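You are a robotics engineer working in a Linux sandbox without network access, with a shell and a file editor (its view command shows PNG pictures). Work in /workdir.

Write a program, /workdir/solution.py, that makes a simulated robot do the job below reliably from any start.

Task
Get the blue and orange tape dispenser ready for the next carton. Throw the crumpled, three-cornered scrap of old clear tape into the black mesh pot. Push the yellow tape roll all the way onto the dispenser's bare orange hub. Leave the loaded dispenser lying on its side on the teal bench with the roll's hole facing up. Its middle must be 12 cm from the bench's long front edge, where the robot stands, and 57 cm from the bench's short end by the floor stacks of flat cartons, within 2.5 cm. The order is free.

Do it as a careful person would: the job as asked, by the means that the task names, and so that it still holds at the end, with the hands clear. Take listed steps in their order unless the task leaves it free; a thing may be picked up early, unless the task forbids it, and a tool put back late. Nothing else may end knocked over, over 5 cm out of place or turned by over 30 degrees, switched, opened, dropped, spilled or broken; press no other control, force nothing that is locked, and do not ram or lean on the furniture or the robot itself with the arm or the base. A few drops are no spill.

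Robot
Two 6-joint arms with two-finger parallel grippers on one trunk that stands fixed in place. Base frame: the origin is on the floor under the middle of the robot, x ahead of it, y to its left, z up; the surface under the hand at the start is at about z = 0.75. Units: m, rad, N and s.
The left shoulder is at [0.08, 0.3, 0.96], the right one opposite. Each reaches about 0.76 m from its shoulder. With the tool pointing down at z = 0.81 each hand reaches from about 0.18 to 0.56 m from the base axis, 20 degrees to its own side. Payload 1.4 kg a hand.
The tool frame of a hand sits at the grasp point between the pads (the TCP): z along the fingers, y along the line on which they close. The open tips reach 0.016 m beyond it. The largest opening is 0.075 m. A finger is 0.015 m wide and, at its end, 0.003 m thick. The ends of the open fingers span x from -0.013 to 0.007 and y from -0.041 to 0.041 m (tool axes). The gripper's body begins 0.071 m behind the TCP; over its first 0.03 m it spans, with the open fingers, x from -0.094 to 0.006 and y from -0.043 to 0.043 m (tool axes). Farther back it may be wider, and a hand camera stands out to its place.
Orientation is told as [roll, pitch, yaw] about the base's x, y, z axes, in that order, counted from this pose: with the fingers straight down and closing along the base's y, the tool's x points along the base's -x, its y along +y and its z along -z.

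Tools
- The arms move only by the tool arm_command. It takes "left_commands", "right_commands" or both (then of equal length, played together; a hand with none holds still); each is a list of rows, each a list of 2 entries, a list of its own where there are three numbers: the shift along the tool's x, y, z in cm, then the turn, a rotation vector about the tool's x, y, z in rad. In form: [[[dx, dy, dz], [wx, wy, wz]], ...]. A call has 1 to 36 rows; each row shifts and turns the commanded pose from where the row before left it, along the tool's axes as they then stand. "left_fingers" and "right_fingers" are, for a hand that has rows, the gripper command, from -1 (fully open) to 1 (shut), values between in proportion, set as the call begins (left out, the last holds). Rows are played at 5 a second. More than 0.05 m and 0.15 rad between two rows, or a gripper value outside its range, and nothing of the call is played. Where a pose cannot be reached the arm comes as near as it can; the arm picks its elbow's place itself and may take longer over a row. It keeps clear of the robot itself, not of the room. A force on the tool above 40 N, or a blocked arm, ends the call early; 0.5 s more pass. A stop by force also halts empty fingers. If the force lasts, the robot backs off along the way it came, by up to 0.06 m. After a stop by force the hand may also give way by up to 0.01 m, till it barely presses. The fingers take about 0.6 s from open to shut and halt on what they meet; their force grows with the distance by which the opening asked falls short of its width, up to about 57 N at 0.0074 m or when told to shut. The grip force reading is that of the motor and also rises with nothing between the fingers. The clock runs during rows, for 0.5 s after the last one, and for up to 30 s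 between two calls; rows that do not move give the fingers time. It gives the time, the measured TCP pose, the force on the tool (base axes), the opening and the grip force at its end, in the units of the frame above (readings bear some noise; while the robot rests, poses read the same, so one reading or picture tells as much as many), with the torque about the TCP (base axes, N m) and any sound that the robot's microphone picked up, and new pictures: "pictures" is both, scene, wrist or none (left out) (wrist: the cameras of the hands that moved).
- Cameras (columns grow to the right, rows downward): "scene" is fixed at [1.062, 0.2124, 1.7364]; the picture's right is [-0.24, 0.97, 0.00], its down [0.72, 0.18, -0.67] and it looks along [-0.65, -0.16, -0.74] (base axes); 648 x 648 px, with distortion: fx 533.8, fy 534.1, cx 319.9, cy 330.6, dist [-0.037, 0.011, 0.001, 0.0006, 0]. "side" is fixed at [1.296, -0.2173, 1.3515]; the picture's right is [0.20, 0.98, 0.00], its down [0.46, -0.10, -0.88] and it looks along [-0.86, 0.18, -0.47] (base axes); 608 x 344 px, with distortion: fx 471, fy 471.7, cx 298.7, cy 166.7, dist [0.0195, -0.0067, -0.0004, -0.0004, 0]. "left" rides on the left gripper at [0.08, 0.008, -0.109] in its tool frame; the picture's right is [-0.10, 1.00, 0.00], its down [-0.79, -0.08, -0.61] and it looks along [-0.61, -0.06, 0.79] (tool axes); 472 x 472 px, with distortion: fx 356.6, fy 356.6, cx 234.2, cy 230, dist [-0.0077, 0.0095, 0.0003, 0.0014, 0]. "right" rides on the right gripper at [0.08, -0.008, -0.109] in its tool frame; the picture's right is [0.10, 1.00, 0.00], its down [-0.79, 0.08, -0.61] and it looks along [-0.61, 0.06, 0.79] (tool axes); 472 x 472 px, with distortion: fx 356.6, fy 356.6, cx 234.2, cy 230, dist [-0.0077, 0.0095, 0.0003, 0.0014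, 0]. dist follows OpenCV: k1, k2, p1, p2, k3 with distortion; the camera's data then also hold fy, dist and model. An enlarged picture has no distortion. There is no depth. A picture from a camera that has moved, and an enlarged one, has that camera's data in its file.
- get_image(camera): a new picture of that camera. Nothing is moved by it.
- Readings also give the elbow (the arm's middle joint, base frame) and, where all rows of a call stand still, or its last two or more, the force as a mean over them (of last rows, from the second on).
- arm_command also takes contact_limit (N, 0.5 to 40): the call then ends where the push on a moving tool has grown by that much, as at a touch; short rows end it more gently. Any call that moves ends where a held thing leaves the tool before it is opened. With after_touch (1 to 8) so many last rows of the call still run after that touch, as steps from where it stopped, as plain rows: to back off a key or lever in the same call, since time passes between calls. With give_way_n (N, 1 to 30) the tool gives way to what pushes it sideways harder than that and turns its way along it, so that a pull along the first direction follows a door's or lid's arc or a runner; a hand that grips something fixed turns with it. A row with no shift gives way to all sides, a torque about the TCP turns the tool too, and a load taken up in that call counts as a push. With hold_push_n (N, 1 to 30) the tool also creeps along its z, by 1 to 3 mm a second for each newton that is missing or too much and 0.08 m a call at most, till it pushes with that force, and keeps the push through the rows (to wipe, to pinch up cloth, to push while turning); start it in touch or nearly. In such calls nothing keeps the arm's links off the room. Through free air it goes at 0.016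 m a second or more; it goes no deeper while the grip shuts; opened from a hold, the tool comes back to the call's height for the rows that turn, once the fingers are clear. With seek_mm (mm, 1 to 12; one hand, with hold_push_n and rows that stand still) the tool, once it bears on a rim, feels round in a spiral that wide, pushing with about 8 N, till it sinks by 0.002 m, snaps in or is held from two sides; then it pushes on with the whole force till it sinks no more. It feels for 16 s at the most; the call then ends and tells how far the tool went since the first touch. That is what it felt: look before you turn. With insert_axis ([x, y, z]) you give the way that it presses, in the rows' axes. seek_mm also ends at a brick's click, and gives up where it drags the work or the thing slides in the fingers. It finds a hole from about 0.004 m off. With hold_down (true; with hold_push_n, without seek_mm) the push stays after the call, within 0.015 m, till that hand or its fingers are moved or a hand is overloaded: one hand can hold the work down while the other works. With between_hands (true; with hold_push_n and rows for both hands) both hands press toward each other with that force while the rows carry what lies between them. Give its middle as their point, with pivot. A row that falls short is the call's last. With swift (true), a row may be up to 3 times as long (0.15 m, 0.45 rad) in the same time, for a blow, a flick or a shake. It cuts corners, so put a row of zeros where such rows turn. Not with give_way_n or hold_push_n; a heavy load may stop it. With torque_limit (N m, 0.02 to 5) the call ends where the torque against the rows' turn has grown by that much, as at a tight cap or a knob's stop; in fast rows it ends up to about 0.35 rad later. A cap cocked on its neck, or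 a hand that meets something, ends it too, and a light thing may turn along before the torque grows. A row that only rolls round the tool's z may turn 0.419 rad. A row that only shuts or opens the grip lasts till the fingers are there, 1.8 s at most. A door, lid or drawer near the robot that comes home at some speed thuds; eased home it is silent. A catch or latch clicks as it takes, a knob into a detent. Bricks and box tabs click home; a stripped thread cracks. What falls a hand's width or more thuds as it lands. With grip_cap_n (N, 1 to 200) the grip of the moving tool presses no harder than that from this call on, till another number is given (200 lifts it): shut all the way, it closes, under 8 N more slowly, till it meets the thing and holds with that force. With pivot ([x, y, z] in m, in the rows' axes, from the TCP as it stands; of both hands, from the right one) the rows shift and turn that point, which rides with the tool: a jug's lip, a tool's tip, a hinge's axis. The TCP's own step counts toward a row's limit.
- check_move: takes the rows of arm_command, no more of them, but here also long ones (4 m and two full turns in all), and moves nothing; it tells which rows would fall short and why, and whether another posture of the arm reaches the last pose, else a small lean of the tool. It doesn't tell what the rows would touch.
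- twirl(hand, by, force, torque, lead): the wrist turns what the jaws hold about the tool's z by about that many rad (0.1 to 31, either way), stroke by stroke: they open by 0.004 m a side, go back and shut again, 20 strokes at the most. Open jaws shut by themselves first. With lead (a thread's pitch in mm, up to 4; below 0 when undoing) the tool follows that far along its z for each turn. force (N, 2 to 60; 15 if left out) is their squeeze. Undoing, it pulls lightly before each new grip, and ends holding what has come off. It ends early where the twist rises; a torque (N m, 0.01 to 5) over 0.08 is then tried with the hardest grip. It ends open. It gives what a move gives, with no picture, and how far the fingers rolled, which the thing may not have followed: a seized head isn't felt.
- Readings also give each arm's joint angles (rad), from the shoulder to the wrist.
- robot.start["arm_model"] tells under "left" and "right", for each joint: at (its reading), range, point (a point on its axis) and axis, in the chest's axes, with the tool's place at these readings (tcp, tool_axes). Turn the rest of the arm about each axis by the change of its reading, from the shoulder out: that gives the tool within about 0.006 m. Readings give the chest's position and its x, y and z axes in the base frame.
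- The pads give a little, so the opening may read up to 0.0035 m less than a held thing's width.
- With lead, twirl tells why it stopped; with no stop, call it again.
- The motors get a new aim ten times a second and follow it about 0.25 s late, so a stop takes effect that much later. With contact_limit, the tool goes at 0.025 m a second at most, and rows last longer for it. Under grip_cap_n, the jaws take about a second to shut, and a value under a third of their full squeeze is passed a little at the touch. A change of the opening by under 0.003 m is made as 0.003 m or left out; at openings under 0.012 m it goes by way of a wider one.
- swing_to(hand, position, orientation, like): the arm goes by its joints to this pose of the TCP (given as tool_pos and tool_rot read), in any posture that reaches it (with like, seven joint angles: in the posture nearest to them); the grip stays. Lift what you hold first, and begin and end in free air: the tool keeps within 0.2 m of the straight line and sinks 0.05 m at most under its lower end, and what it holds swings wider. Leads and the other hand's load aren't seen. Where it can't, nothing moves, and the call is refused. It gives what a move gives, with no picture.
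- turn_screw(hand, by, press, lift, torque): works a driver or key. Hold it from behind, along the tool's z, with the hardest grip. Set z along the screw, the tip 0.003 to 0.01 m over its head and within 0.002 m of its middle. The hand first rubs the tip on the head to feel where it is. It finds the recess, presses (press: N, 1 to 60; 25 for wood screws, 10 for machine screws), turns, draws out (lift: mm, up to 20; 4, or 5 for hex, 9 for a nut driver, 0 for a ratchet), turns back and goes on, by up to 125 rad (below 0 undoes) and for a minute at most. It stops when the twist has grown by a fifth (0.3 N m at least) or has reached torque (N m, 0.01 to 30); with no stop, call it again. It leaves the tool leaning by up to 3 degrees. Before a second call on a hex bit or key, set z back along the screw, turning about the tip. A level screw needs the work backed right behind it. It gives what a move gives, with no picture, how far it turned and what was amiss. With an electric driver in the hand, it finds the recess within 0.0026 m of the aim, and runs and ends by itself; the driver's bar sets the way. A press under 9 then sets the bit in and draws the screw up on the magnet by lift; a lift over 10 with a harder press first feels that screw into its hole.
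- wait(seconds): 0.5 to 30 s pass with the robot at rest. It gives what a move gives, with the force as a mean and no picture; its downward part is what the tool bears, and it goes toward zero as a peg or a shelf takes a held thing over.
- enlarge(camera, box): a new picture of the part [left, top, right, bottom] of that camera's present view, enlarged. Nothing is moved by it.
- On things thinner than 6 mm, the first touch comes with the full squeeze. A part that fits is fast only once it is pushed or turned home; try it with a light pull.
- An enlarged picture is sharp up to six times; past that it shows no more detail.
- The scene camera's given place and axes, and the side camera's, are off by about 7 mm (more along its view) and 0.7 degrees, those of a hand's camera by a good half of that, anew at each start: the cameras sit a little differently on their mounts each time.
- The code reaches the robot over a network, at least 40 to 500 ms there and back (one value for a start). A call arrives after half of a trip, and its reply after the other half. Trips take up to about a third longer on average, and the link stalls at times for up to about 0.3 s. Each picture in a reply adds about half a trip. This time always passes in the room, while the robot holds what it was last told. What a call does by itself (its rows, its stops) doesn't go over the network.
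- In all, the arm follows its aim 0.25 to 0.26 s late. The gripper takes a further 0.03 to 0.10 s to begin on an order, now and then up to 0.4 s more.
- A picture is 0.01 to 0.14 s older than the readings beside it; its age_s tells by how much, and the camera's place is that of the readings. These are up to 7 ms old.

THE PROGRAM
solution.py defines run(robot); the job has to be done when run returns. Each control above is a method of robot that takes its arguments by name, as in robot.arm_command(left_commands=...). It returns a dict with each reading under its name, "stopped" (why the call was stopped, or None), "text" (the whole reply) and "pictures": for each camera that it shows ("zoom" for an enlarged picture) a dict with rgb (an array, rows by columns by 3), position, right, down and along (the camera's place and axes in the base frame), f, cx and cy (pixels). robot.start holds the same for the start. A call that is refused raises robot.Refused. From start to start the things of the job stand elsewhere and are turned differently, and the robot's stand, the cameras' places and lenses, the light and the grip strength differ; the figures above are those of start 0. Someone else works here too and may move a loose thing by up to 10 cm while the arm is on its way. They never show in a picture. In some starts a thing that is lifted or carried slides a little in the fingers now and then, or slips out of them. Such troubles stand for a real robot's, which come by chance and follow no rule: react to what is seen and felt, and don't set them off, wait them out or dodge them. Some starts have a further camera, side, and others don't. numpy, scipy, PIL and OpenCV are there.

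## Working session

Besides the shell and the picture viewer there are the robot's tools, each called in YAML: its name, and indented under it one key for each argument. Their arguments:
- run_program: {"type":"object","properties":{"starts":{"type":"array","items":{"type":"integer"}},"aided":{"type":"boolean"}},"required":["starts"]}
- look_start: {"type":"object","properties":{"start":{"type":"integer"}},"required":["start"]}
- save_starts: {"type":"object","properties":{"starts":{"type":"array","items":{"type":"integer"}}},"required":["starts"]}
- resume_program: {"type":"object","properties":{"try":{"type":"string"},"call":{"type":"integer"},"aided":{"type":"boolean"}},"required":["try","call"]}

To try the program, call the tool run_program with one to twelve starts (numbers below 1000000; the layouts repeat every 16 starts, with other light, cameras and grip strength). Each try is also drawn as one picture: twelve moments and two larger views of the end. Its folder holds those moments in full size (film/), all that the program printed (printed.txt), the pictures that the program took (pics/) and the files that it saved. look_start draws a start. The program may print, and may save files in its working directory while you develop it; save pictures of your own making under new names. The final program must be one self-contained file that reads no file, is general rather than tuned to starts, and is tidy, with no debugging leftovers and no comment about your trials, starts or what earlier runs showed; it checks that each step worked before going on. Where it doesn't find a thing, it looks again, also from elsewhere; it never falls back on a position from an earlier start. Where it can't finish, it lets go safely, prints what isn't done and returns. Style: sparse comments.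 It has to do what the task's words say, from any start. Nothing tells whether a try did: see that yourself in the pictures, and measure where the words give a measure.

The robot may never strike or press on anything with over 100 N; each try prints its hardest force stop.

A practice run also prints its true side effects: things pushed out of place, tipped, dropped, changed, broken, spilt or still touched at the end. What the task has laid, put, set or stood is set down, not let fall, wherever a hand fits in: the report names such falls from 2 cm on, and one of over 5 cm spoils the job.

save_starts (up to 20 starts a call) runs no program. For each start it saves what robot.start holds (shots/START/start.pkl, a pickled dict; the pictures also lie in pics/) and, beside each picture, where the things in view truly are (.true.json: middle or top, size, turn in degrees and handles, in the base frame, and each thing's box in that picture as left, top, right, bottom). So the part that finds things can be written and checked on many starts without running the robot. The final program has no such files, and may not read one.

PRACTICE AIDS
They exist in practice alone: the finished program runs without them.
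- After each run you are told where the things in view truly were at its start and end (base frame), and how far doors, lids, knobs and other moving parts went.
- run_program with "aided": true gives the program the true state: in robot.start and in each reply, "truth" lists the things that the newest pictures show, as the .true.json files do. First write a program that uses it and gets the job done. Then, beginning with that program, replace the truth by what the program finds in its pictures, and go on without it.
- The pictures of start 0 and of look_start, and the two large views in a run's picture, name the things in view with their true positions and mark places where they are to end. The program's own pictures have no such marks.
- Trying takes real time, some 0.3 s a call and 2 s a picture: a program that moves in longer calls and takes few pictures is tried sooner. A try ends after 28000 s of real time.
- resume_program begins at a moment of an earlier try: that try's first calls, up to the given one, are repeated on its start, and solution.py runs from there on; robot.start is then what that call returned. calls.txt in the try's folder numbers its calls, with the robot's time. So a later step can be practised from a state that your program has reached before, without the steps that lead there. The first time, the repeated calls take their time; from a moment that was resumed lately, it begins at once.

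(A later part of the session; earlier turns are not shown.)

```bash
cd /workdir && cat dev/p2.py
```

```text
# Moving

class Arm:
    """One arm: kinematics, moves that allow for the soft joints and their friction, and its camera."""
    JOINTS = [0, 1, 3, 4, 5, 6]
    PLAY = np.array([3.0, 11.0, 7.0, 5.5, 4.0, 4.0]) * 1e-3     # rad lost to friction
    GIVE = 1 / np.array([80.0, 80.0, 80.0, 10.0, 10.0, 10.0])   # rad per N m

    def __init__(self, robot, side):
        self.robot, self.side = robot, side
        model, chest = robot.start['arm_model'][side], np.array(robot.start['chest position'])
        self.q0, self.limits = np.array(model['at'])[self.JOINTS], np.array(model['range'])[self.JOINTS]
        self.limits[2, 0] = max(self.limits[2, 0], 0.5)
        self.points = np.array(model['point'])[self.JOINTS] + chest
        self.axes = np.array([unit(a) for a in np.array(model['axis'])[self.JOINTS]])
        self.base, self.outward = self.points[0], np.sign(self.points[0, 1])
        self.p0 = np.array(model['tcp']) + chest
        self.R0 = Rotation.from_matrix(np.array(model['tool_axes']).T).as_matrix()
        self.offset = np.zeros(6)         # of the joints from their readings
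        self.lag = np.zeros(6)            # by how much the joints trail their command
        self.load = (0.0, np.zeros(3))    # the weight borne, and where in the tool's axes
        self.mount = np.zeros(3)          # of the camera from its given place
        self.holding = False
        self.read(robot.start)
        self.mount = self.R.T @ camera_shift(self.view(), self.p, self.R, self.opening)

    def forward(self, q):
        R, t, axes, points = np.eye(3), np.zeros(3), [], []
        for axis, point, angle in zip(self.axes, self.points, q - self.q0):
            axes.append(R @ axis)
            points.append(R @ point + t)
            step = turn(axis * angle)
            t, R = t + R @ (point - step @ point), R @ step
        p = R @ self.p0 + t
        return p, R @ self.R0, np.vstack([np.cross(axes, p - np.array(points)).T, np.transpose(axes)])

    def solve(self, p, R, q=None, margin=0.03):
        """Joint angles for a pose, or None."""
        if q is None:
            azimuth = bearing(p - 0.2 * R[:, 2] - self.base)
            roll = wrap(bearing(np.cross(R[:, 1], UP)) - azimuth)
            q = self.q0 + [azimuth * self.axes[0, 2], 0, 0, 0, 0, roll * self.axes[5, 2]]
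        for _ in range(20):
            at, axes, J = self.forward(q)
            miss = np.r_[p - at, rotvec(R @ axes.T)]
            if np.abs(miss).max() < 2e-5:
                return q if self.room(q) > margin else None
            d = np.linalg.solve(J.T @ J + 1e-5 * np.eye(6), J.T @ miss)
            q = np.clip(q + d * min(1, 0.6 / np.abs(d).max()), self.limits[:, 0] - 0.2, self.limits[:, 1] + 0.2)
        return None

    def room(self, q):
        return min((q - self.offset - self.limits[:, 0]).min(), (self.limits[:, 1] - q + self.offset).min())

    def read(self, reply):
        self.reply, self.opening = reply, reply[self.side + '_opening']
        self.p_read = np.array(reply[self.side + '_tool_pos'])
        self.R_read = Rotation.from_euler('xyz', reply[self.side + '_tool_rot']).as_matrix() @ DOWNWARD
        rounded = np.array(reply[self.side + '_joint angles'])[self.JOINTS]
        exact = self.solve(self.p_read, self.R_read, rounded, -1)
        self.q = (rounded if exact is None else exact) + self.offset
        self.p, self.R, _ = self.forward(self.q)

    def calibrate(self, sightings):
        """Fits the offsets to sightings of level rings: (joint readings, middle and axis in the tool's axes, true middle)."""
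        def misses(offset):
            parts = [offset / 0.035]
            for q, c, n, place in sightings:
                p, R, _ = self.forward(q + offset)
                parts += [(p + R @ c - place) / 0.004, (R @ n)[:2] / 0.008]
            return np.concatenate(parts)

        self.offset = optimize.least_squares(misses, np.zeros(6), loss='soft_l1', f_scale=2).x
        self.read(self.reply)
        print('  calibrated', self.side, len(sightings), np.degrees(self.offset).round(1), 'mount', (1000 * self.mount).round(1), 'worst', np.abs(misses(self.offset)[6:]).max(initial=0).round(1))  #DBG

    def call(self, rows, opening=None, **options):
        if opening is not None:
            options[self.side + '_fingers'] = float(np.clip(1 - opening / 0.0375, -1, 1))
        reply = self.robot.arm_command(**{self.side + '_commands': rows}, **options)
        self.read(reply)
        LOG.append(reply)  #DBG
        return reply['stopped']

    def grip(self, opening, rows=4, **options):
        aim = self.q + self.lag
        stopped = self.call([STILL] * rows, opening, **options)
        self.lag = self.sag(self.q) if stopped else aim - self.q
        self.holding = opening == 0
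        print('   grip', self.side, self.reply['time'], opening, '->', self.opening, self.reply[self.side + '_gripper_force'], self.p, stopped or '')  #DBG

    def trace(self, poses, speed):
        """Joint angles, a row apart, along straight lines through the poses."""
        path, p0, R0 = [self.q], self.p, self.R
        for p, R in poses:
            end = self.solve(p, R)
            if end is None:
                raise Retry(f'the {self.side} hand cannot reach {np.round(p, 3)}')
            w = rotvec(R0.T @ R)
            n = int(np.ceil(max(norm(p - p0) / (0.2 * speed), norm(w) / min(0.14, 1.2 * speed), 1e-6)))
            steps = np.r_[0.45, np.ones(n - 1), 0.45] if n > 1 else np.ones(1)
            shares = np.cumsum(steps) / steps.sum()
            leg = [path[-1]]
            for s in shares:
                q = self.solve(p0 + s * (p - p0), R0 @ turn(s * w), leg[-1], 0.0)
                if q is None or np.abs(q - leg[-1]).max() > 0.5:
                    leg = np.linspace(path[-1], end, max(n, int(np.abs(end - path[-1]).max() / 0.12)) + 2)
                    break
                leg.append(q)
            path.extend(leg[1:])
            p0, R0 = p, R
        return path

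    def sag(self, q, force=np.zeros(3)):
        """The lead that the joints need to bear the load and to exert a force at the fingertips."""
        _, R, J = self.forward(q)
        weight, arm = self.load[0] * UP, R @ self.load[1]
        return self.GIVE * (J.T @ np.r_[weight + force, np.cross(arm, weight) + np.cross(TIP * R[:, 2], force)])

    def move(self, *poses, speed=0.17, opening=None, look=False):
        """Goes through the poses (position, axes)."""
        path = self.trace(poses, speed)
        play, aims = np.clip(self.lag - self.sag(self.q), -2 * self.PLAY, 2 * self.PLAY), []
        for before, q in zip(path, path[1:]):
            play = np.clip(play + 6 * (q - before), np.minimum(play, -self.PLAY), np.maximum(play, self.PLAY))
            if np.abs(q - before).max() > 0.03:
                play = np.clip(play, -self.PLAY, self.PLAY)
            aims.append(q + play + self.sag(q))
        self.follow(aims, opening, look)
        print('   move', self.side, self.reply['time'], self.p, 'miss', (1000 * (self.p - poses[-1][0])).round(1), np.degrees(rotvec(self.R @ poses[-1][1].T)).round(1), 'f', self.reply[self.side + '_ft_force'], 'op', self.opening)  #DBG

    def push(self, force):
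        """Leans on what the fingertips touch, with a force that grows evenly."""
        lead = self.sag(self.q, force)
        self.follow([self.q + self.lag + s * (lead - self.lag) for s in np.linspace(0, 1, 7)[1:]], None, False)
        print('   push', self.side, self.reply['time'], self.p, 'f', self.reply[self.side + '_ft_force'])  #DBG

    def follow(self, aims, opening, look):
        rows, stopped = [], None
        p0, R0, _ = self.forward(self.q + self.lag - self.offset)
        for q in aims:
            p, R, _ = self.forward(q - self.offset)
            w = rotvec(R0.T @ R)
            n = int(max(norm(p - p0) / 0.048, norm(w) / 0.147)) + 1
            rows += [[(100 * (R0 @ turn(w * k / n)).T @ (p - p0) / n).tolist(), (w / n).tolist()] for k in range(n)]
            p0, R0 = p, R
        while rows and not stopped:
            now, rows = rows[:36], rows[36:]
            stopped = self.call(now, opening, pictures='wrist' if look and not rows else 'none')
        if stopped and 'left the tool' in stopped:
            self.load = (0.0, np.zeros(3))
        self.lag = self.sag(self.q) if stopped else aims[-1] - self.q
        if stopped:
            raise Retry(f'the {self.side} hand was stopped: {stopped}')

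    def over(self, p, R):
        """The pose at travelling height over p, drawn toward the shoulder as far as the reach requires, or None."""
        high = at_height(p, max(p[2], TRAVEL))
        for back in (0, 0.02, 0.04, 0.07, -0.03):
            q = high + back * unit((self.base - p) * FLAT)
            if self.solve(q, R) is not None:
                return q, R
        return None

    def travel(self, p, R, **options):
        """Goes to a pose by way of the travelling height."""
        way = [self.over(*pose) for pose in ((self.p, self.R), (p, R)) if pose[0][2] < TRAVEL - 0.01]
        self.move(*filter(None, way), (p, R), **options)

    def park(self):
        place = self.base * FLAT + [0.16, 0.19 * self.outward, 0.96]
        if norm(self.p - place) > 0.02:
            self.travel(place, tool_axes(0.87 * self.outward), speed=0.23)

    def view(self):
        pic = (self.reply.get('pictures') or {}).get(self.side)
        view = View(pic or self.robot.get_image(camera=self.side)['pictures'][self.side])
        return view.correct(self.R @ self.R_read.T, self.p_read, self.p - self.p_read + self.R @ self.mount)

    def strain(self, poses, opening, posts):
        """A cost for poses near the joints' limits or near things; infinite where they won't do."""
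        hand, cost = hand_points(opening), 0.0
        for p, R in poses:
            points = p + hand @ R.T
            free = min(clearance(points, posts), points[hand[:, 2] < -0.03, 2].min() - BENCH)
            q = self.solve(p, R, margin=0.1) if free > 0.004 else None
            if q is None:
                return np.inf
            cost = max(cost, 100 * max(0, 0.025 - free) + 3 * max(0, 0.45 - self.room(q)) + 0.15 * abs(q[5]))
        return cost


def cheapest(options, what):
    """Of options (cost, further cost as a function, choice), the choice with the least sum."""
    best, choice = np.inf, None
    for cost, further, option in sorted(options, key=lambda o: o[0]):
        if cost >= best:
            break
        cost += further(*option)
        if cost < best:
            best, choice = cost, option
    if choice is None:
        raise NoWay(f'there is no clear way to {what}')
    what == 'the pot' or print('  plan', what, round(best, 2), [o.side if isinstance(o, Arm) else np.round(np.float64(o), 3).tolist() for o in choice if np.size(o) < 6], [round(np.degrees(bearing(np.cross(o[:, 1], UP)))) for o in choice if np.size(o) == 9], [(round(slant(-o[:, 2])), round(o[2, 1], 2)) for o in choice if np.size(o) == 9])  #DBG
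    return choice
```

```bash
cd /workdir && head -c 29000 dev/p3.py
```

```text
# The job

class Scene:
    """Where things lie; of each the clearest sighting is kept."""

    def __init__(self):
        self.roll = self.hub = self.yaw = self.pot = self.scrap = None
        self.loaded, self.merits = False, {}

    def offer(self, thing, merit, **found):
        if merit > self.merits.get(thing, 0):
            self.merits[thing] = merit
            vars(self).update(found)

    @property
    def middle(self):
        return self.hub + turn(self.yaw * UP) @ MIDDLE

    @property
    def roll_astray(self):
        return self.roll and not self.loaded and (slant(self.roll.n) > 5 or self.roll.c[2] > ROLL_TOP + 0.015)

    def marks(self):
        """The rings that lie level, each with the middle of its top."""
        marks = {}
        if self.roll and not self.roll_astray:
            marks[ROLL] = self.roll.c if self.loaded else at_height(self.roll.c, ROLL_TOP)
        if self.hub is not None and not self.loaded and not self.roll_astray:
            marks[HUB] = self.hub
        return marks

    def posts(self, but=''):
        """The things as upright cylinders."""
        posts = []
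        if self.pot is not None and 'pot' not in but:
            posts.append((*self.pot[:2], 0.04, POT_TOP))
        if self.roll and not self.loaded and 'roll' not in but:
            posts.append((*self.roll.c[:2], 0.05, self.roll.c[2]))
        if self.hub is not None and 'dispenser' not in but:
            posts += dispenser_posts(self.hub, self.yaw)
        if self.scrap and 'scrap' not in but:
            posts.append((*self.scrap[0][:2], 0.04, BENCH + 0.011))
        return posts


class Job:
    def __init__(self, robot):
        self.robot = robot
        self.arms = self.left, self.right = Arm(robot, 'left'), Arm(robot, 'right')
        self.scene, self.eyes = Scene(), []
        self.corner = self.goal = None
        self.empty_pot, self.false_scraps = {}, []
        self.binned = self.scrap_lost = self.seated = False
        self.rest = None    # where the thing in hand is to be put down if a step fails

    # Looking

    def park(self):
        for arm in sorted(self.arms, key=lambda arm: abs(arm.p[1])):
            arm.park()

    def level_eyes(self):
        """Sets the fixed cameras level and to scale by a ring on the bench, and brings them to agree on its place."""
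        self.eyes = [Eye(self.robot, name) for name in ('scene', 'side') if name in self.robot.start['pictures']]
        if ONLY: self.eyes = [e for e in self.eyes if e.name in ONLY]  #DBG
        for model, z in ((ROLL, ROLL_TOP), (HUB, HUB_TOP)):
            marks = {}
            for eye in self.eyes:
                _, c = ring_place(eye.whole, model, np.array([0.43, 0, z]), 0.4, [1])
                ring = Ring(eye.zoom(c - 0.02 * UP, (0.06, 0.06, 0.03)), model, c)
                print('  level', eye.name, ring.c, np.degrees(ring.n[:2]), round(ring.seen, 2))  #DBG
                if ring.seen > 0.6 and slant(ring.n) < 3:
                    tilt = swing(ring.n, UP)
                    marks[eye] = tilt, eye.whole.pos + tilt @ (ring.c - eye.whole.pos)
            if marks:
                agreed = at_height(np.mean([c for _, c in marks.values()], 0), z)
                for eye, (tilt, c) in marks.items():
                    eye.adjust(tilt, agreed - c)
                self.eyes = list(marks)
                return

    def find_goal(self):
        views = sorted((eye.whole for eye in self.eyes), key=lambda view: -view.steepness(np.array([0.3, -0.2, BENCH])))
        edges = [bench_edges(view) for view in views]
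        front = next((front for front, _ in edges if front is not None), None)
        end = next((end for _, end in edges if end is not None), None)
        print('  edges', [[None if e is None else (len(e), e.mean(0)) for e in pair] for pair in edges])  #DBG
        if NO_END: end = None  #DBG
        if front is None:
            front = self.look_for_edge(0, [(x, -0.1) for x in (0.25, 0.33, 0.18)], -np.pi / 2)
        if end is None:
            end = self.look_for_edge(1, [(front[:, 0].mean() + 0.14, y) for y in (-0.55, -0.47, -0.63)], 0)
        slope = np.polyfit(front[:, 1], front[:, 0], 1)[0] if len(front) > 150 else 0
        inward, along = unit([1, -slope, 0]), unit([slope, 1, 0])
        self.corner = (front @ inward).mean() * inward + (end @ along).mean() * along + BENCH * UP
        self.goal = self.corner + FROM_FRONT * inward + (FROM_END - END_MARGIN) * along
        print('  goal', self.goal, 'corner', self.corner, 'slope', np.degrees(slope))  #DBG

    def look_for_edge(self, which, places, yaw):
        """Finds an edge of the bench with the right hand's camera, then measures it from close above."""
        arm, R = self.right, tool_axes(yaw)
        for x, y in places:
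            arm.travel(np.array([x, y, TRAVEL]), R, look=True)
            edge = bench_edges(arm.view())[which]
            if edge is not None:
                p = np.array([x, y, BENCH + 0.06])
                p[which] = edge[:, which].mean()
                if which == 1:
                    arm.move((p, R), look=True)
                    closer = bench_edges(arm.view())[which]
                    print('  wrist edge', edge.mean(0), None if closer is None else closer.mean(0))  #DBG
                    edge = edge if closer is None else closer
                return edge
        raise Retry("the bench's edges were not found")

    def scrap_may_lie(self, P):
        d = P - self.corner
        ok = (d[..., 0] > 0) & (d[..., 0] < BENCH_DEPTH - 0.02) & (d[..., 1] > 0.16)
        for place in self.false_scraps:
            ok &= np.linalg.norm((P - place) * FLAT, axis=-1) > 0.02
        return ok

    def take_in(self, view, around, half, eye=None):
        """Adds to the scene what a view shows."""
        scene = self.scene
        trust = view.steepness(around) * (1 if eye else 0.3)
        roll = find_ring(view, ROLL, at_height(around, ROLL_TOP), half, (1, 1.05, 1.1))
        hubs = []
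        if roll:
            scene.offer('roll', trust * roll.seen, roll=roll)
            if slant(roll.n) < 8 and roll.c[2] < HUB_TOP + 0.04:
                hubs.append((at_height(roll.c, HUB_TOP), roll.seen, True))
        hub = find_ring(view, HUB, at_height(around, HUB_TOP), half, [1])
        if hub and slant(hub.n) < 10 and not (roll and norm((hub.c - roll.c) * FLAT) < 0.02):
            hubs.append((view.onto(hub.c, HUB_TOP), hub.seen, False))
        for c, seen, loaded in hubs:
            score, yaw = dispenser_yaw(view, c)
            print('     yaw', round(score, 2), round(np.degrees(yaw)), loaded)  #DBG
            if score > 0.3:
                scene.offer('dispenser', trust * seen, hub=c, yaw=yaw, loaded=loaded)
        score, pot = find_pot(view, around, half)
        print('     pot', round(score, 2), pot)  #DBG
        if score > 0.3:
            scene.offer('pot', trust * score, pot=pot)
            if eye:
                pale = pot_paleness(view, pot)
                self.binned |= filled(pale, self.empty_pot.setdefault(eye.name, pale))
        if not self.binned:
            score, c, a = find_scrap(view, around, half, 0.002, self.scrap_may_lie)
            print('     scrap', round(score, 2), c, round(np.degrees(a)))  #DBG
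            if score > 0.68:
                scene.offer('scrap', score - 0.6 + 0.1 * trust, scrap=(c, a))

    def complete(self):
        scene = self.scene
        scrap_known = self.binned or scene.pot is not None and (scene.scrap or self.scrap_lost)
        return scrap_known and scene.roll and (scene.hub is not None or scene.roll_astray)

    def look_over(self, arm, place):
        """Brings a hand's camera to bear on a place, if it can reach."""
        for lean in (0.2, 0.45, 0.7):
            R = tool_axes(0.6 * bearing(place - arm.base), lean)
            pose = arm.over(place - 0.22 * R[:, 2] - 0.03 * R[:, 0], R)
            if pose:
                (self.left if arm is self.right else self.right).park()
                arm.travel(*pose, look=True)
                return True
        return False

    def survey(self):
        """Looks the bench over with the hands out of the way, and with their cameras too if a thing is not found."""
        self.park()
        last, self.scene = self.scene, Scene()
        around, half = self.corner + [BENCH_DEPTH / 2, 0.5, 0], (0.2, 0.42)
        print('survey', self.left.reply['time'], self.right.reply['time'])  #DBG
        for eye in self.eyes:
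            self.take_in(eye.zoom(around + 0.03 * UP, (*half, 0.04)), around, half, eye=eye)
        for arm, along in ((self.right, 0.3), (self.right, 0.5), (self.left, 0.55), (self.left, 0.75)):
            for inward in (0.11, 0.25):
                around = self.corner + [inward, along, 0]
                if not self.complete() and self.look_over(arm, around):
                    self.take_in(arm.view(), around, 0.22)
        if self.binned:
            self.scene.scrap = None
        self.scrap_lost = not self.binned and not self.scene.scrap
        self.seated &= self.scene.loaded
        if self.scene.pot is None:
            self.scene.pot = last.pot
        self.park()
        s = self.scene; print('  scene: roll', s.roll and s.roll.c, 'hub', s.hub, s.yaw and round(np.degrees(s.yaw)), 'loaded', s.loaded, 'pot', s.pot, 'scrap', s.scrap, 'binned', self.binned, 'off', s.hub is not None and (1000 * (s.middle - self.goal)[:2]).round(1))  #DBG

    def calibrate(self):
        """Has each hand look at the roll and the hub from several sides, to learn how its joints misread."""
        for _ in range(3):
            marks = self.scene.marks()
            sightings = {arm: self.tour(arm, marks) for arm in self.arms}
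            self.survey()
            now = self.scene.marks()
            if all(model in now and norm(now[model] - place) < 0.006 for model, place in marks.items()):
                break
        for arm in self.arms:
            arm.calibrate(sightings[arm])

    @staticmethod
    def tour(arm, marks):
        sightings = []
        for (model, place), (aside, lean) in product(marks.items(), ((0.6, 0.7), (0, 0.1), (-0.6, 0.5))):
            for more, far in product((0, 0.15, 0.3), (0.26, 0.32)):
                R = tool_axes(bearing(place - arm.base) + aside, lean + more)
                p = place - far * tool_axes(bearing(place - arm.base) + aside, lean + more + 0.2)[:, 2] - R @ CAMERA
                if p[2] > TRAVEL - 0.01 and arm.solve(p, R, margin=0.1) is not None:
                    arm.travel(p, R, look=True)
                    ring = find_ring(arm.view(), model, place, 0.12, np.arange(0.88, 1.13, 0.04))
                    if ring and ring.seen > 0.6:
                        sightings.append((arm.q - arm.offset, (ring.c - arm.p) @ arm.R, ring.n @ arm.R, place))
                    break
        arm.park()
        return sightings

    @staticmethod
    def sight(arm, model, c):
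        """A ring that ought to be near c, as the hand's camera sees it."""
        ring = find_ring(arm.view(), model, c, 0.09)
        if not ring or norm(ring.c - c) > 0.022:
            raise Retry('a thing is no longer where it was seen')
        print('     sighted off', (1000 * (ring.c - c)).round(1))  #DBG
        return ring

    def posts(self, but=''):
        pole = self.corner + [0.33, 0.035, 0]
        return self.scene.posts(but) + [(*pole[:2], 0.035, 2.0)]

    # Taking and letting go

    def let_go(self):
        """Puts down what is in hand and draws the fingers out."""
        for arm in self.arms:
            if arm.holding and arm.opening > 0.003 and self.rest:
                try:
                    self.rest()
                except Retry as trouble:
                    print('while putting down:', trouble)
            arm.load = (0.0, np.zeros(3))
            if arm.holding:
                arm.grip(min(0.075, max(0.03, arm.opening + 0.016)))
        self.rest = None

    @staticmethod
    def check_hold(arm, thing):
        if arm.opening < 0.003:
            raise Retry(f'the {thing} is not in the hand')

    @staticmethod
    def pinch_poses(pinch, c, n, R, side):
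        """The poses for the first look, the second look and the pinch; `side` is +1 if the tool's y points outward."""
        p = c + side * pinch.radius * R[:, 1] - pinch.depth * n - TIP * (R[:, 2] @ n) * n + 0.005 * np.cross(n, R[:, 1])
        return [(p - back * R[:, 2], R) for back in (0.1, 0.04, 0)]

    def pinch(self, arm, pinch, ring_c, ring_n, R, side):
        """Takes a ring by its wall; gives the ring as it lay."""
        arm.travel(*self.pinch_poses(pinch, ring_c, ring_n, R, side)[0], opening=pinch.opening, look=True)
        ring = self.sight(arm, pinch.model, ring_c)
        arm.move(self.pinch_poses(pinch, ring.c, ring.n, R, side)[1], speed=0.12, look=True)
        last, ring = ring, self.sight(arm, pinch.model, ring.c)
        if norm(ring.c - last.c) > 0.012:
            raise Retry('a thing has been moved')
        p, _ = self.pinch_poses(pinch, ring.c, ring.n, R, side)[2]
        arm.move((p, R), speed=0.06)
        if norm(arm.p - p) > 0.009:
            raise Retry('the fingers met something')
        arm.grip(0, grip_cap_n=200, pictures='wrist')
        self.check_hold(arm, 'ring')
        arm.load = (pinch.weight, arm.R.T @ (ring.c - arm.p))
        return ring

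    @staticmethod
    def release(arm, model, held, opening):
        """Opens and draws the fingers out of a ring, making sure that it stays behind."""
        p, R = arm.p, arm.R
        c = p + R @ held[0]
        for sway in (0, 0.005, -0.005):
            arm.grip(opening + 2 * abs(sway))
            arm.move((p + sway * R[:, 1], R), (p + sway * R[:, 1] + 0.03 * UP, R), speed=0.07, look=True)
            ring = find_ring(arm.view(), model, c + 0.01 * UP, 0.09, np.arange(0.84, 1.17, 0.04))
            print('     left behind', ring and (1000 * (ring.c - c)).round(1))  #DBG
            if not ring or ring.c[2] < c[2] + 0.012:
                return
            arm.move((p, R), speed=0.04)
        raise Retry('a thing hangs on the fingers')

    def in_hand(self, arm, model, held):
        """The ring in the fingers, given its middle and axis in the tool's axes as last seen, which are brought up to date."""
        self.check_hold(arm, 'ring')
        view, c, n = arm.view(), arm.p + arm.R @ held[0], arm.R @ held[1]
        ring = Ring(view, model, c, n, slack=0.008)
        if ring.seen < 0.5:
            tries = [Ring(view, model, c - drop * UP, unit(n + tilt * d), slack=0.008)
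                     for drop, tilt in ((0.006, 0.15), (0.014, 0.3)) for d in circle(0, UP, 1, 0, np.arange(4) * np.pi / 2)]
            ring = max([ring, *tries], key=lambda ring: ring.seen)
        print('     held', ring.c, np.degrees(ring.n[:2]).round(1), round(ring.seen, 2), 'in tool', (1000 * arm.R.T @ (ring.c - arm.p)).round(1))  #DBG
        if ring.seen < 0.35:
            raise Retry('the ring in the hand cannot be made out')
        held[:] = arm.R.T @ (ring.c - arm.p), arm.R.T @ ring.n
        return ring

    # The scrap

    @staticmethod
    def scrap_poses(c, a, R):
        """The poses for two looks and for the grip, which is toward the point, where the scrap's flanks are steep."""
        p = at_height(c + 0.012 * heading(a), BENCH + 0.012 * abs(R[2, 1]) + 0.006 * abs(R[2, 0])) - TIP * R[:, 2]
        return [(p - back * R[:, 2], R) for back in (0.11, 0.028, 0)]

    @staticmethod
    def pot_poses(pot, side, yaw, lean, pour, offset):
        """The poses for a look at the pot, for tipping the scrap over it, and for letting go."""
        look, R = tool_axes(yaw, lean), tool_axes(yaw, pour)
        p = pot - (R @ offset) * FLAT
        return [(pot - look @ [-0.005, 0.05 * side, 0.095], look), (p + 0.08 * UP, R), (p + 0.024 * UP, R)]

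    def way_to_pot(self, arm, pot, lean, wide_first):
        """How to hold the scrap on end over the pot, after a grip with that lean."""
        posts, straight = self.posts('pot scrap') + [(*pot[:2], 0.04, POT_TOP)], bearing(pot - arm.base)
        offset = [0, 0, TIP] + tool_axes(0, lean).T @ [-0.02 if wide_first else 0.004, 0, 0.005]
        return cheapest([
            (abs(aside) + tip + 3 * less, lambda *way: arm.strain(self.pot_poses(pot, *way), 0.034, posts),
             (arm.outward, straight + aside, tip, min(lean + 1, 1.2) - less, offset))
            for aside, tip, less in product((0, 0.4, -0.4, 0.8, -0.8, 1.2, -1.2), (0, 0.25, 0.5, 0.7), (0, 0.2))], 'the pot')

    def way_to_scrap(self):
        (c, a), posts = self.scene.scrap, self.posts('scrap')

        @cache
        def can_pour(arm, lean, wide_first):
            try:
                return bool(self.way_to_pot(arm, self.scene.pot, lean, wide_first))
            except NoWay:
                return False

        def further(arm, R, lean, wide_first):
            cost = arm.strain(self.scrap_poses(c, a, R), SCRAP_OPENING, posts)
            return cost if cost < np.inf and can_pour(arm, lean, wide_first) else np.inf

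        # A lean that lifts the fingers' edge on the scrap's wide side spoils the grip.
        return cheapest([
            (2 * (arm is self.left) + (2 if (lean > 0) == wide_first else 6) * abs(lean) + 2 * abs(skew) + 30 * cant ** 2, further,
             (arm, tool_axes(a + skew + np.pi * (not wide_first), lean) @ turn([cant, 0, 0]), lean, wide_first))
            for arm, wide_first, lean, skew, cant
            in product(self.arms, (False, True), (0, 0.1, -0.1, 0.2, -0.2, 0.4, -0.4, 0.6), (0, 0.2, -0.2, 0.4, -0.4),
                       (0, 0.1, -0.1, 0.2, -0.2))], 'the scrap')

    def sight_scrap(self, arm, c, a):
        score, seen, turned = find_scrap(arm.view(), c, 0.1, 0.001, lambda P: np.linalg.norm(P - c, axis=-1) < 0.03)
        print('     scrap', round(score, 2), (1000 * (seen - c)).round(1), round(np.degrees(wrap(turned - a))))  #DBG
        if score < 0.6:
            self.false_scraps.append(c)
        if score < 0.6 or norm(seen - c) > 0.022 or abs(wrap(turned - a)) > 0.4:
            raise Retry('the scrap does not lie as it was seen')
        return seen, turned

    def bin_scrap(self):
        (c, a), pot = self.scene.scrap, self.scene.pot
        arm, R, lean, wide_first = self.way_to_scrap()
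        way = self.way_to_pot(arm, pot, lean, wide_first)
        arm.travel(*self.scrap_poses(c, a, R)[0], opening=SCRAP_OPENING, look=True)
        c, turned = self.sight_scrap(arm, c, a)
        R, a = turn(wrap(turned - a) * UP) @ R, turned
        arm.move(self.scrap_poses(c, a, R)[1], speed=0.1, look=True)
        c, _ = self.sight_scrap(arm, c, a)
        p, _ = self.scrap_poses(c, a, R)[2]
        arm.move((p + 0.012 * UP, R), (p - 0.003 * UP, R), speed=0.035)
        if arm.p[2] > p[2] + 0.009:
            raise Retry('the fingers met something')
        arm.push(-10 * UP)
        arm.grip(0, rows=8, grip_cap_n=15)
        self.check_hold(arm, 'scrap')
        self.rest = lambda: arm.travel(p + 0.004 * UP, R, speed=0.1)
        arm.move((p - 0.04 * R[:, 2], R), speed=0.06)

        look = self.pot_poses(pot, *way)[0]
        arm.travel(*look, look=True)
        self.check_hold(arm, 'scrap')
        view = arm.view()
        score, seen = find_pot(view, pot, 0.17)
        print('     pot', round(score, 2), (1000 * (seen - pot)).round(1))  #DBG
        if score < 0.2:
            raise Retry('the pot is not where it was seen')
        if norm(seen - pot) > 0.02:
            way = self.way_to_pot(arm, seen, lean, wide_first)
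        _, tipped, release = self.pot_poses(seen, *way)
        arm.move(tipped)
        self.check_hold(arm, 'scrap')
        arm.move(release, speed=0.07)
        arm.grip(arm.opening + 0.018, rows=5)
        arm.move(tipped, look, speed=0.12, look=True)
        self.binned = filled(pot_paleness(arm.view(), seen), pot_paleness(view, seen))

    # The dispenser

    def carry_ways(self):
        """Ways over the bench for the dispenser, as (cost, hub's places, turn at the end)."""
        scene, posts, ways = self.scene, self.posts('dispenser'), []
        detours = [np.zeros(3)] + [r * heading(a) for r in (0.04, 0.08, 0.13) for a in np.arange(8) * np.pi / 4]
        for spin, detour in product((0, 0.4, -0.4, 0.9, -0.9), detours):
            end = at_height(self.goal - turn((scene.yaw + spin) * UP) @ MIDDLE, HUB_TOP)
            via = (scene.hub + end) / 2 + detour
            line = np.vstack([np.linspace(scene.hub, via, 9)[1:], np.linspace(via, end, 9)[1:]])
            free = min(gap(dispenser_posts(c, scene.yaw + spin * (k + 1) / 16), posts) for k, c in enumerate(line))
            if free > 0.004 and 0.04 < via[0] - self.corner[0] < BENCH_DEPTH - 0.04:
                ways.append((2 * abs(spin) + 10 * norm(detour) + 100 * max(0, 0.018 - free), (via, end), spin))
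        return sorted(ways, key=lambda way: way[0])[:3]

    def place_dispenser(self):
        scene, posts = self.scene, self.posts('dispenser')
        pinch, top = (ON_BOTH, scene.roll.c) if scene.loaded else (ON_HUB, scene.hub)

        def carry_poses(p, R, places, spin, hub):
            return [(c + turn(s * spin * UP) @ (p - hub), turn(s * spin * UP) @ R) for c, s in zip(places, (0.5, 1))]

        def further(arm, R, side, places, spin):
            poses = self.pinch_poses(pinch, top, UP, R, side)
            return arm.strain(poses + carry_poses(*poses[2], places, spin, scene.hub), pinch.opening, posts)

        arm, R, side, places, spin = cheapest([
            (cost + 0.5 * (arm is self.right) + 1.5 * lean + 0.4 * abs(aside - 0.5) + 0.3 * abs(aside), further,
             (arm, tool_axes(scene.yaw + BARE_SIDE + aside - side * np.pi / 2, lean), side, places, spin))
            for (cost, places, spin), arm, side, aside, lean
            in product(self.carry_ways(), self.arms, (1, -1), np.arange(-0.75, 0.8, 0.25), (0, 0.15, 0.3, 0.45, 0.6))], "the dispenser's place")

        lay = self.pinch(arm, pinch, top, UP, R, side)
        floor, shift = arm.p[2], (lay.c - top) * FLAT
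        held = [arm.R.T @ (lay.c - arm.p), arm.R.T @ UP]
        gripped = self.in_hand(arm, pinch.model, held)

        def set_down():
            arm.load = (0.0, np.zeros(3))
            arm.move((at_height(arm.p, floor), arm.R), speed=0.03)

        self.rest = set_down
        arm.move((arm.p + 0.014 * UP, R), speed=0.04, look=True)
        ring = self.in_hand(arm, pinch.model, held)
        hub = at_height(ring.c, HUB_TOP)
        poses = carry_poses(at_height(arm.p, floor + 0.014), R, [c + shift for c in places], spin, hub)
        arm.move(*poses, speed=0.07, look=True)
        ring = self.in_hand(arm, pinch.model, held)
        arm.load = (0.0, np.zeros(3))
        down = at_height(places[1] + shift, gripped.c[2] - 0.001) - ring.c
        arm.move((at_height(arm.p + down, max(arm.p[2] + down[2], floor - 0.002)), poses[1][1]), speed=0.03)
        self.release(arm, pinch.model, held, pinch.opening)

    # The roll

    @staticmethod
    def roll_pose(held, R, bottom, n):
        """The hand's pose, near the axes R, that puts the middle of the roll's underside there, with the axis n."""
        R = swing(R @ held[1], n) @ R
        return bottom + ROLL_HEIGHT * n - R @ held[0], R

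    def load_roll(self):
        scene, posts = self.scene, self.posts('roll')
        roll, bare = scene.roll, scene.yaw + BARE_SIDE

        def further(arm, R, side, R_hub):
            high = self.pinch_poses(ON_ROLL, scene.hub + 0.08 * UP, UP, R_hub, side)[2:]
            low = self.pinch_poses(ON_ROLL, scene.hub + 0.015 * UP, UP, R_hub, side)[2:]
            return max(arm.strain(self.pinch_poses(ON_ROLL, roll.c, UP, R, side), ON_ROLL.opening, posts),
                       arm.strain(high + low, ON_ROLL.opening, self.posts('roll dispenser')))

        arm, R, side, R_hub = cheapest([
            (0.5 * (arm is self.right) + 2.5 * lean + 0.5 * abs(aside - 0.25) + 0.7 * abs(spin), further,
             (arm, tool_axes(bare + aside + spin - side * np.pi / 2, lean), side, tool_axes(bare + aside - side * np.pi / 2, lean)))
            for arm, side, aside, spin, lean
            in product(self.arms, (1, -1), np.arange(-0.75, 0.8, 0.25), (0, 0.5, -0.5, 1, -1, 1.6, -1.6), (0, 0.15, 0.3, 0.45))], 'the roll')

        arm.travel(*self.pinch_poses(ON_ROLL, scene.hub + 0.07 * UP, UP, R_hub, side)[2], opening=ON_ROLL.opening, look=True)
        hub = self.sight(arm, HUB, scene.hub).c
        lay = self.pinch(arm, ON_ROLL, roll.c, UP, R, side)
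        held = [arm.R.T @ (lay.c - arm.p), arm.R.T @ UP]
        home = self.in_hand(arm, ROLL, held).bottom
        hover = hub[2] + HOVER

        def put_back():
            here = arm.p + arm.R @ (held[0] - ROLL_HEIGHT * held[1])
            if norm((here - home) * FLAT) > 0.02:
                arm.move(self.roll_pose(held, arm.R, at_height(here, hover), UP), self.roll_pose(held, R, at_height(home, hover), UP), speed=0.1)
            arm.move(self.roll_pose(held, R, home, UP), speed=0.05)

        self.rest = put_back
        arm.move((arm.p + (hover - home[2]) * UP, R), speed=0.08, look=True)
        self.in_hand(arm, ROLL, held)
        for _ in range(4):
            hub = self.aim_roll(arm, held, R_hub, hub)
            if self.thread_roll(arm, held, R_hub, hub, heading(bare - 0.2)):
                break
            arm.move(self.roll_pose(held, R_hub, at_height(hub, hover), UP), speed=0.05)
        else:
            raise Retry('the roll did not go onto the hub')

        # The fingertips stay over the hub's rim, as one could wedge between hub and roll.
        arm.load = (0.0, np.zeros(3))
        room = min(arm.p + hand_points(arm.opening) @ arm.R.T, key=lambda point: point[2])[2] - hub[2] - 0.004
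        arm.move((arm.p - np.clip(room, 0, 0.02) * UP, arm.R), speed=0.035)
        self.release(arm, ROLL, held, 0.032)
        scene.hub, scene.loaded = hub, True
        self.press_roll(arm)

    def aim_roll(self, arm, held, R, hub):
        """Holds the roll a little beyond the hub, so that the camera sees the hub's rim past it."""
        beyond = 0.04 * unit(R @ (held[0] - CAMERA) * FLAT)
        arm.move(self.roll_pose(held, R, hub + beyond + HOVER * UP, UP), speed=0.1, look=True)
        roll, view = self.in_hand(arm, ROLL, held), arm.view()
        rims = [Ring(view, HUB, hub + d, slack=0.007, free=3, hidden=roll.hides)
                for d in (0, *circle(0, UP, 0.009, 0, np.arange(4) * np.pi / 2))]
        rim = max(rims, key=lambda rim: rim.seen)
        print('     past the roll', (1000 * (rim.c - hub)).round(1), [round(float(r.seen), 2) for r in rims])  #DBG
        if rim.seen < 0.2 or abs(rim.c[2] - hub[2]) > 0.008:
            raise Retry('the hub is not where it was seen')
        return rim.c

    def thread_roll(self, arm, held, R, hub, out):
        """Hooks the tilted roll over the hub from its bare side, slides it home and rights it."""
        def pose(height, aside, tilt):
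            return self.roll_pose(held, R, hub + height * UP + aside * out, unit(UP + np.tan(np.radians(tilt)) * out))

        arm.move(pose(HOVER, 0.006, 0), pose(0.014, 0.006, 10), speed=0.06, look=True)
        low = np.clip(hub[2] + 0.015 - self.in_hand(arm, ROLL, held).bottom[2], -0.003, 0.005)
        arm.move(pose(low, 0.006, 10), pose(low, -0.0065, 10), pose(low - 0.006, -0.004, 3), pose(low - 0.017, -0.001, 0),
                 speed=0.025, look=True)
        roll = self.in_hand(arm, ROLL, held)
        print('     roll bottom', (1000 * (roll.bottom - hub)).round(1), round(slant(roll.n), 1), 'hub inside', Ring(arm.view(), HUB_IN_BORE, at_height(roll.bottom, hub[2]), slack=0.004, free=2, hidden=roll.hides).seen)  #DBG
        return roll.bottom[2] < hub[2] - 0.008 and slant(roll.n) < 6

    def press_roll(self, near=None):
        """Pushes the roll home with two fingertips, and looks how deep the hub's rim lies in it."""
        scene, posts = self.scene, self.posts('dispenser')
        top = scene.hub + SEATED * UP

        def poses(c, R, out):
            tips = c + 0.022 * out - R @ [0.003, 0, TIP]
            return [(c - R @ [0.025, 0, 0.085], R), (tips + 0.012 * UP, R), (tips - 0.003 * UP, R)]

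        arm, R, out = cheapest([
            (3 * (arm is not (near or self.left)) + 2 * lean + abs(aside), lambda arm, R, out: arm.strain(poses(top, R, out), 0.073, posts),
             (arm, tool_axes(scene.yaw + BARE_SIDE + aside + flip, lean), heading(scene.yaw + BARE_SIDE + aside)))
            for arm, flip, aside, lean in product(self.arms, (0, np.pi), np.arange(-1.5, 1.6, 0.3), (0, 0.2, 0.4))], 'the roll on its hub')
        if near and arm is not near:
            near.park()
        arm.travel(*poses(top, R, out)[0], opening=0.073, look=True)
        roll = self.sight(arm, ROLL, top)
        for force in (14, 24, 30):
            look, over, touch = poses(roll.c, R, out)
            arm.move(over, speed=0.1)
            arm.move(touch, speed=0.03)
            arm.push(-force * UP)
            arm.push(0 * UP)
        
```

```bash
cd /workdir && tail -c +29001 dev/p3.py
```

```text
    arm.move(over, look, speed=0.1, look=True)
            roll = self.sight(arm, ROLL, roll.c)
            rim = Ring(arm.view(), HUB_IN_BORE, roll.c - 0.013 * roll.n, roll.n, free=3, hidden=roll.hides)
            print('     seat', round(1000 * (roll.c - rim.c) @ roll.n, 1), round(rim.seen, 2), round(slant(roll.n), 1))  #DBG
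            self.seated = rim.seen > 0.2 and (roll.c - rim.c) @ roll.n < SEATED + 0.0035
            if self.seated:
                return
        raise Retry('the roll is not fully home')

    # The whole

    def undone(self, within=0.025):
        """What is left to do, each with the step that can do it as things lie, or None."""
        scene, left = self.scene, []
        if not self.binned:
            left.append(('the scrap is not seen in the pot', scene.scrap and scene.pot is not None and self.bin_scrap))
        if scene.hub is None or norm((scene.middle - self.goal) * FLAT) > within:
            left.append(('the dispenser is not on its place', scene.hub is not None and not scene.roll_astray and self.place_dispenser))
        if not self.seated:
            ready = scene.roll and scene.hub is not None and not scene.roll_astray
            left.append(('the roll is not home on the hub', self.press_roll if scene.loaded else ready and self.load_roll))
        return left

    def work(self):
        self.park()
        self.level_eyes()
        self.find_goal()
        self.survey()
        self.calibrate()
        tries = Counter()
        while True:
            for what, step in self.undone(within=0.014 if self.scene.loaded else 0.01):
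                if not step or tries[what] >= 6:
                    continue
                print('STEP', step.__name__)  #DBG
                try:
                    step()
                except NoWay as trouble:
                    print(trouble)
                    continue
                except Retry as trouble:
                    print(trouble)
                tries[what] += 1
                self.let_go()
                self.survey()
                break
            else:
                return


def run(robot):
    LOG.append(robot.start)  #DBG
    job = Job(robot)
    for action in (job.work, job.let_go, job.park):
        try:
            action()
        except (Retry, robot.Refused) as trouble:
            print(trouble)
        except Exception:  #DBG
            traceback.print_exc()  #DBG
    left = [what for what, _ in job.undone()]
    print('Not done: ' + '; '.join(left) if left else 'Done.')
    pickle.dump([{k: v for k, v in r.items() if k != 'pictures'} for r in LOG], open('log.pkl', 'wb'))  #DBG
ONLY, NO_END = None, False  #DBG
```

```bash
cd /workdir && ls; ls tries 2>/dev/null | tail -20; cat dev/dbg.py; cat ends.py; cat t4.py; cat t7.py; cat dev/e6.py
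```

```text
__pycache__
a1.py
a2.py
a3.py
a4.py
a5.py
a6.py
build.sh
dev
dev_v1
dev_v2
ends.py
mm.py
mont.py
pics
runs
shots
solution.py
start0
t1.py
t2.py
t3.py
t4.py
t5.py
t6.py
t7.py
tab.py
v
def truth(r=None):
    T={}
    for x in ([r] if r else LOG):
        for t in x.get('truth') or []:
            if 'centre' in t or 'mat' in t['name']: T[t['name']]=t
    return T
def zoom(robot,cam,pt,half=.09):
    v=View(robot.start['pictures'][cam]); u,w=v.pixel(np.array(pt)); h=half/v.grain(np.array(pt))
    u=np.clip(u,h,v.w-h); w=np.clip(w,h,v.h-h)
    r=robot.enlarge(camera=cam,box=[int(u-h),int(w-h),int(u+h),int(w+h)]); LOG.append(r); return r
def dump(): pickle.dump(LOG,open('log.pkl','wb'))
def draw(v,rings,s=2):
    im=cv2.resize(v.rgb,None,fx=s,fy=s,interpolation=cv2.INTER_CUBIC)
    for model,g in rings:
        for r,h,*_ in model:
            for p in v.pixel(circle(g.c,g.n,r,h,np.arange(90)*2*np.pi/90)): cv2.circle(im,tuple(np.clip((p+.5)*s-.5,-9999,9999).round().astype(int).tolist()),1,(255,255,255),-1)
        for e in getattr(g,'edges',[]):
            for p,w in zip(e[3],e[5]):
                if w>.3: cv2.circle(im,tuple(((p+.5)*s-.5).round().astype(int).tolist()),1,(255,0,255),-1)
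    return im
def load(f):
    import json
    f=f[:-4] if f.endswith('.png') else f
    p=json.load(open(f+'.json')); p['rgb']=cv2.imread(f+'.png')[...,::-1].copy(); return View(p)
def true_start(i):
    import json,glob
    T={}
    for f in glob.glob(f'shots/{i}/pics/*.true.json'):
        for t in json.load(open(f))['things']:
            if 'centre' in t or 'mat' in t['name']: T[t['name']]=t
    return T
def sheet(name,ims,cols,size=None):
    if size: ims=[cv2.resize(np.uint8(i),size,interpolation=cv2.INTER_AREA) for i in ims]
    ims=list(ims)
    while len(ims)%cols: ims.append(np.zeros_like(ims[0]))
    cv2.imwrite(name,np.vstack([np.hstack(ims[i:i+cols]) for i in range(0,len(ims),cols)])[...,::-1])
import sys,glob,cv2,numpy as np,re
for f in 'p1 p2 p3 dbg'.split(): exec(open(f'dev/{f}.py').read())
print=builtins.print
ims=[]
for d in sorted(glob.glob(f'runs/{sys.argv[1]}_start*'),key=lambda d:int(d.split('start')[1])):
    zs=sorted(glob.glob(d+'/pics/*zoom.png'))
    vs=[load(z) for z in zs[-2:]]; v=max(vs,key=lambda v:v.pos[2]-v.pos[0])
    M=np.array(true_start(int(d.split('start')[1])%16)['teal bench mat']['top'])
    c=M+[0,-0.18,0.03]; dd=unit(c-v.pos); r=unit(np.cross(dd,UP)); u=np.cross(dd,r)
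    P=c+np.linspace(-0.27,0.27,400)[None,:,None]*r+np.linspace(-0.15,0.15,222)[:,None,None]*u
    im=np.uint8(v.sample(P,0.00135)[0]).copy()
    t=open(d+'/dbg.txt').read()
    seat=re.findall(r'seat (\S+)',t); off=re.findall(r'off (\[.*\])\n',''.join(l for l in open(d+'/dbg.txt') if 'scene:' in l))
    cv2.putText(im,f"{d.split('start')[1]} seat {seat[-1:]} off {off[-1:]}",(3,12),0,0.42,(255,255,0),1); ims.append(im)
    print(d.split('_')[1],'pot',re.findall(r'pot (0\.\d+) \[[^\]]*0\.\]',t),'in',[int(x) for x in re.findall(r'in pot (\d+)',t) if x!='0'][:4],'bottom',re.findall(r'roll bottom \[(.*)\] (\S+) hub inside (\S{,4})',t),'left',[x.split()[-1] for x in re.findall(r'left behind \[?([^\]\n]*)',t)],'seat',re.findall(r'seat (\S+ \S+)',t))
sheet('v/a.png',ims,4)
import time
for f in 'p1 p2 p3 dbg'.split(): exec(open(f'dev/{f}.py').read())
class Stop(Exception): pass
class Rb:
    def arm_command(self,**k): raise Stop()
for i in range(16):
    r=Rb(); r.start=pickle.load(open(f'shots/{i}/start.pkl','rb')); T=true_start(i); M=np.array(T['teal bench mat']['top'])
    j=Job(r); j.corner=M+[-.18,-.624,0]; j.goal=M+[-.06,-.062,0]; s=j.scene
    class G: pass
    s.roll=G(); s.roll.c=at_height(T['new tape roll']['centre'],ROLL_TOP); s.roll.n=UP; s.hub=at_height(T['tape hub']['centre'],HUB_TOP); s.yaw=np.radians(118); s.pot=at_height(T['pen pot']['centre'],POT_TOP)
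    s.scrap=(np.array(T['crumpled tape scrap']['centre']),np.radians(T['crumpled tape scrap']['yaw']-90))
    print('==',i)
    for step in (j.bin_scrap,j.place_dispenser,j.load_roll,j.press_roll):
        t=time.time()
        try: step()
        except Stop: pass
        except Retry as e: print('!!',e)
        if time.time()-t>1: print('   time',round(time.time()-t,1))
        if step==j.bin_scrap: s.scrap=None
        if step==j.place_dispenser: s.hub=at_height(j.goal-turn(s.yaw*UP)@MIDDLE,HUB_TOP)
import sys,re,glob,collections
for f in sorted(glob.glob(f'runs/{sys.argv[1]}_start*/dbg.txt')):
    print(f); rows=collections.OrderedDict(); last=''
    for l in open(f):
        if 'roll bottom' in l: last=re.findall(r'-?\d+\.\d*',l)
        m=re.match(r' RESULT (\w+) err (\S+) (\S+) z (\S+) (\w+) moved \[(.*)\]',l)
        if m:
            mv=[float(x) for x in m[6].split()]
            rows.setdefault((m[2],m[3],m[4]),[]).append(f"{m[1]:8s} {'OK  ' if m[5]=='True' else 'fail'} z{float(last[2]):5.0f} mv{(mv[0]**2+mv[1]**2)**.5:4.1f}")
    for k,v in rows.items(): print('  err %4s dir %4s z %4s |'%k,' | '.join(v))

class Exp(Job):
    def work(self):
        self.park(); self.level_eyes(); self.find_goal(); self.survey(); self.calibrate()
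        for step in (self.bin_scrap, self.place_dispenser):
            try: step()
            except Retry as e: print(repr(e))
            self.let_go(); self.survey()
        self.rng = np.random.default_rng(int(1e6 * self.goal[0]) % 1000)
        self.load_roll()

    def variant(self, name, arm, held, R, hub, yaw):
        ang, T, H = {'A': (-49, 10, 0.001), 'B': (-75, 14, 0.003), 'C': (-95, 14, 0.003), 'D': (-75, 10, 0.001)}[name]
        out = heading(yaw + np.radians(ang))
        def pose(height, aside, tilt):
            return self.roll_pose(held, R, hub + height * UP + aside * out, unit(UP + np.tan(np.radians(tilt)) * out))
        arm.move(pose(HOVER, 0.006, 0), pose(0.014, 0.006, T), speed=0.06, look=True)
        roll = self.in_hand(arm, ROLL, held)
        H += np.clip(hub[2] + 0.014 - (roll.c - ROLL_HEIGHT * roll.n)[2], -0.004, 0.004)
        arm.move(pose(H, 0.006, T), pose(H, -0.005, T), pose(H - 0.006, -0.003, 3), pose(H - 0.017, -0.001, 0), speed=0.025, look=True)
        roll = self.in_hand(arm, ROLL, held)
        bottom = roll.c - ROLL_HEIGHT * roll.n
        print('     roll bottom', (1000 * (bottom - hub)).round(1), round(slant(roll.n), 1))
        return bottom[2] < hub[2] - 0.009 and slant(roll.n) < 6

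    def thread_roll(self, arm, held, R, hub, out):
        yaw, home = self.scene.yaw, hub
        for k in range(N_TRIALS):
            name = VARIANTS[k % len(VARIANTS)]
            if k % len(VARIANTS) == 0:
                j = k // len(VARIANTS)
                a = self.rng.uniform(-np.pi, np.pi)
                err = ERRS[j % len(ERRS)] * heading(yaw + a) + self.rng.normal(0, 0.001) * UP
            ok = self.variant(name, arm, held, R, hub + err, yaw)
            arm.move((at_height(arm.p, self.roll_pose(held, R, hub + HOVER * UP, UP)[0][2]), arm.R), speed=0.05)
            new = self.aim_roll(arm, held, R, hub)
            if k % 4 == 3:
                T = {t['name']: t for t in arm.reply.get('truth') or [] if 'centre' in t}
                if 'tape dispenser' in T: yaw = np.radians(T['tape dispenser']['yaw']); print('  yaw', np.degrees(yaw))
            print(' RESULT', name, 'err', round(1000 * norm(err[:2]), 1), round(np.degrees(a)), 'z', round(1000 * err[2], 1), ok, 'moved', (1000 * (new - hub)).round(1))
            hub = new
        raise Retry('end of trials')

N_TRIALS, VARIANTS, ERRS = 36, 'ABCD', [0, 0.003, 0.005]
Job0, Job_ = Job, Exp
def run(robot):
    job = Exp(robot)
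    for action in (job.work, job.let_go, job.park):
        try: action()
        except Exception as e: print(repr(e)); isinstance(e, Retry) or traceback.print_exc()
```

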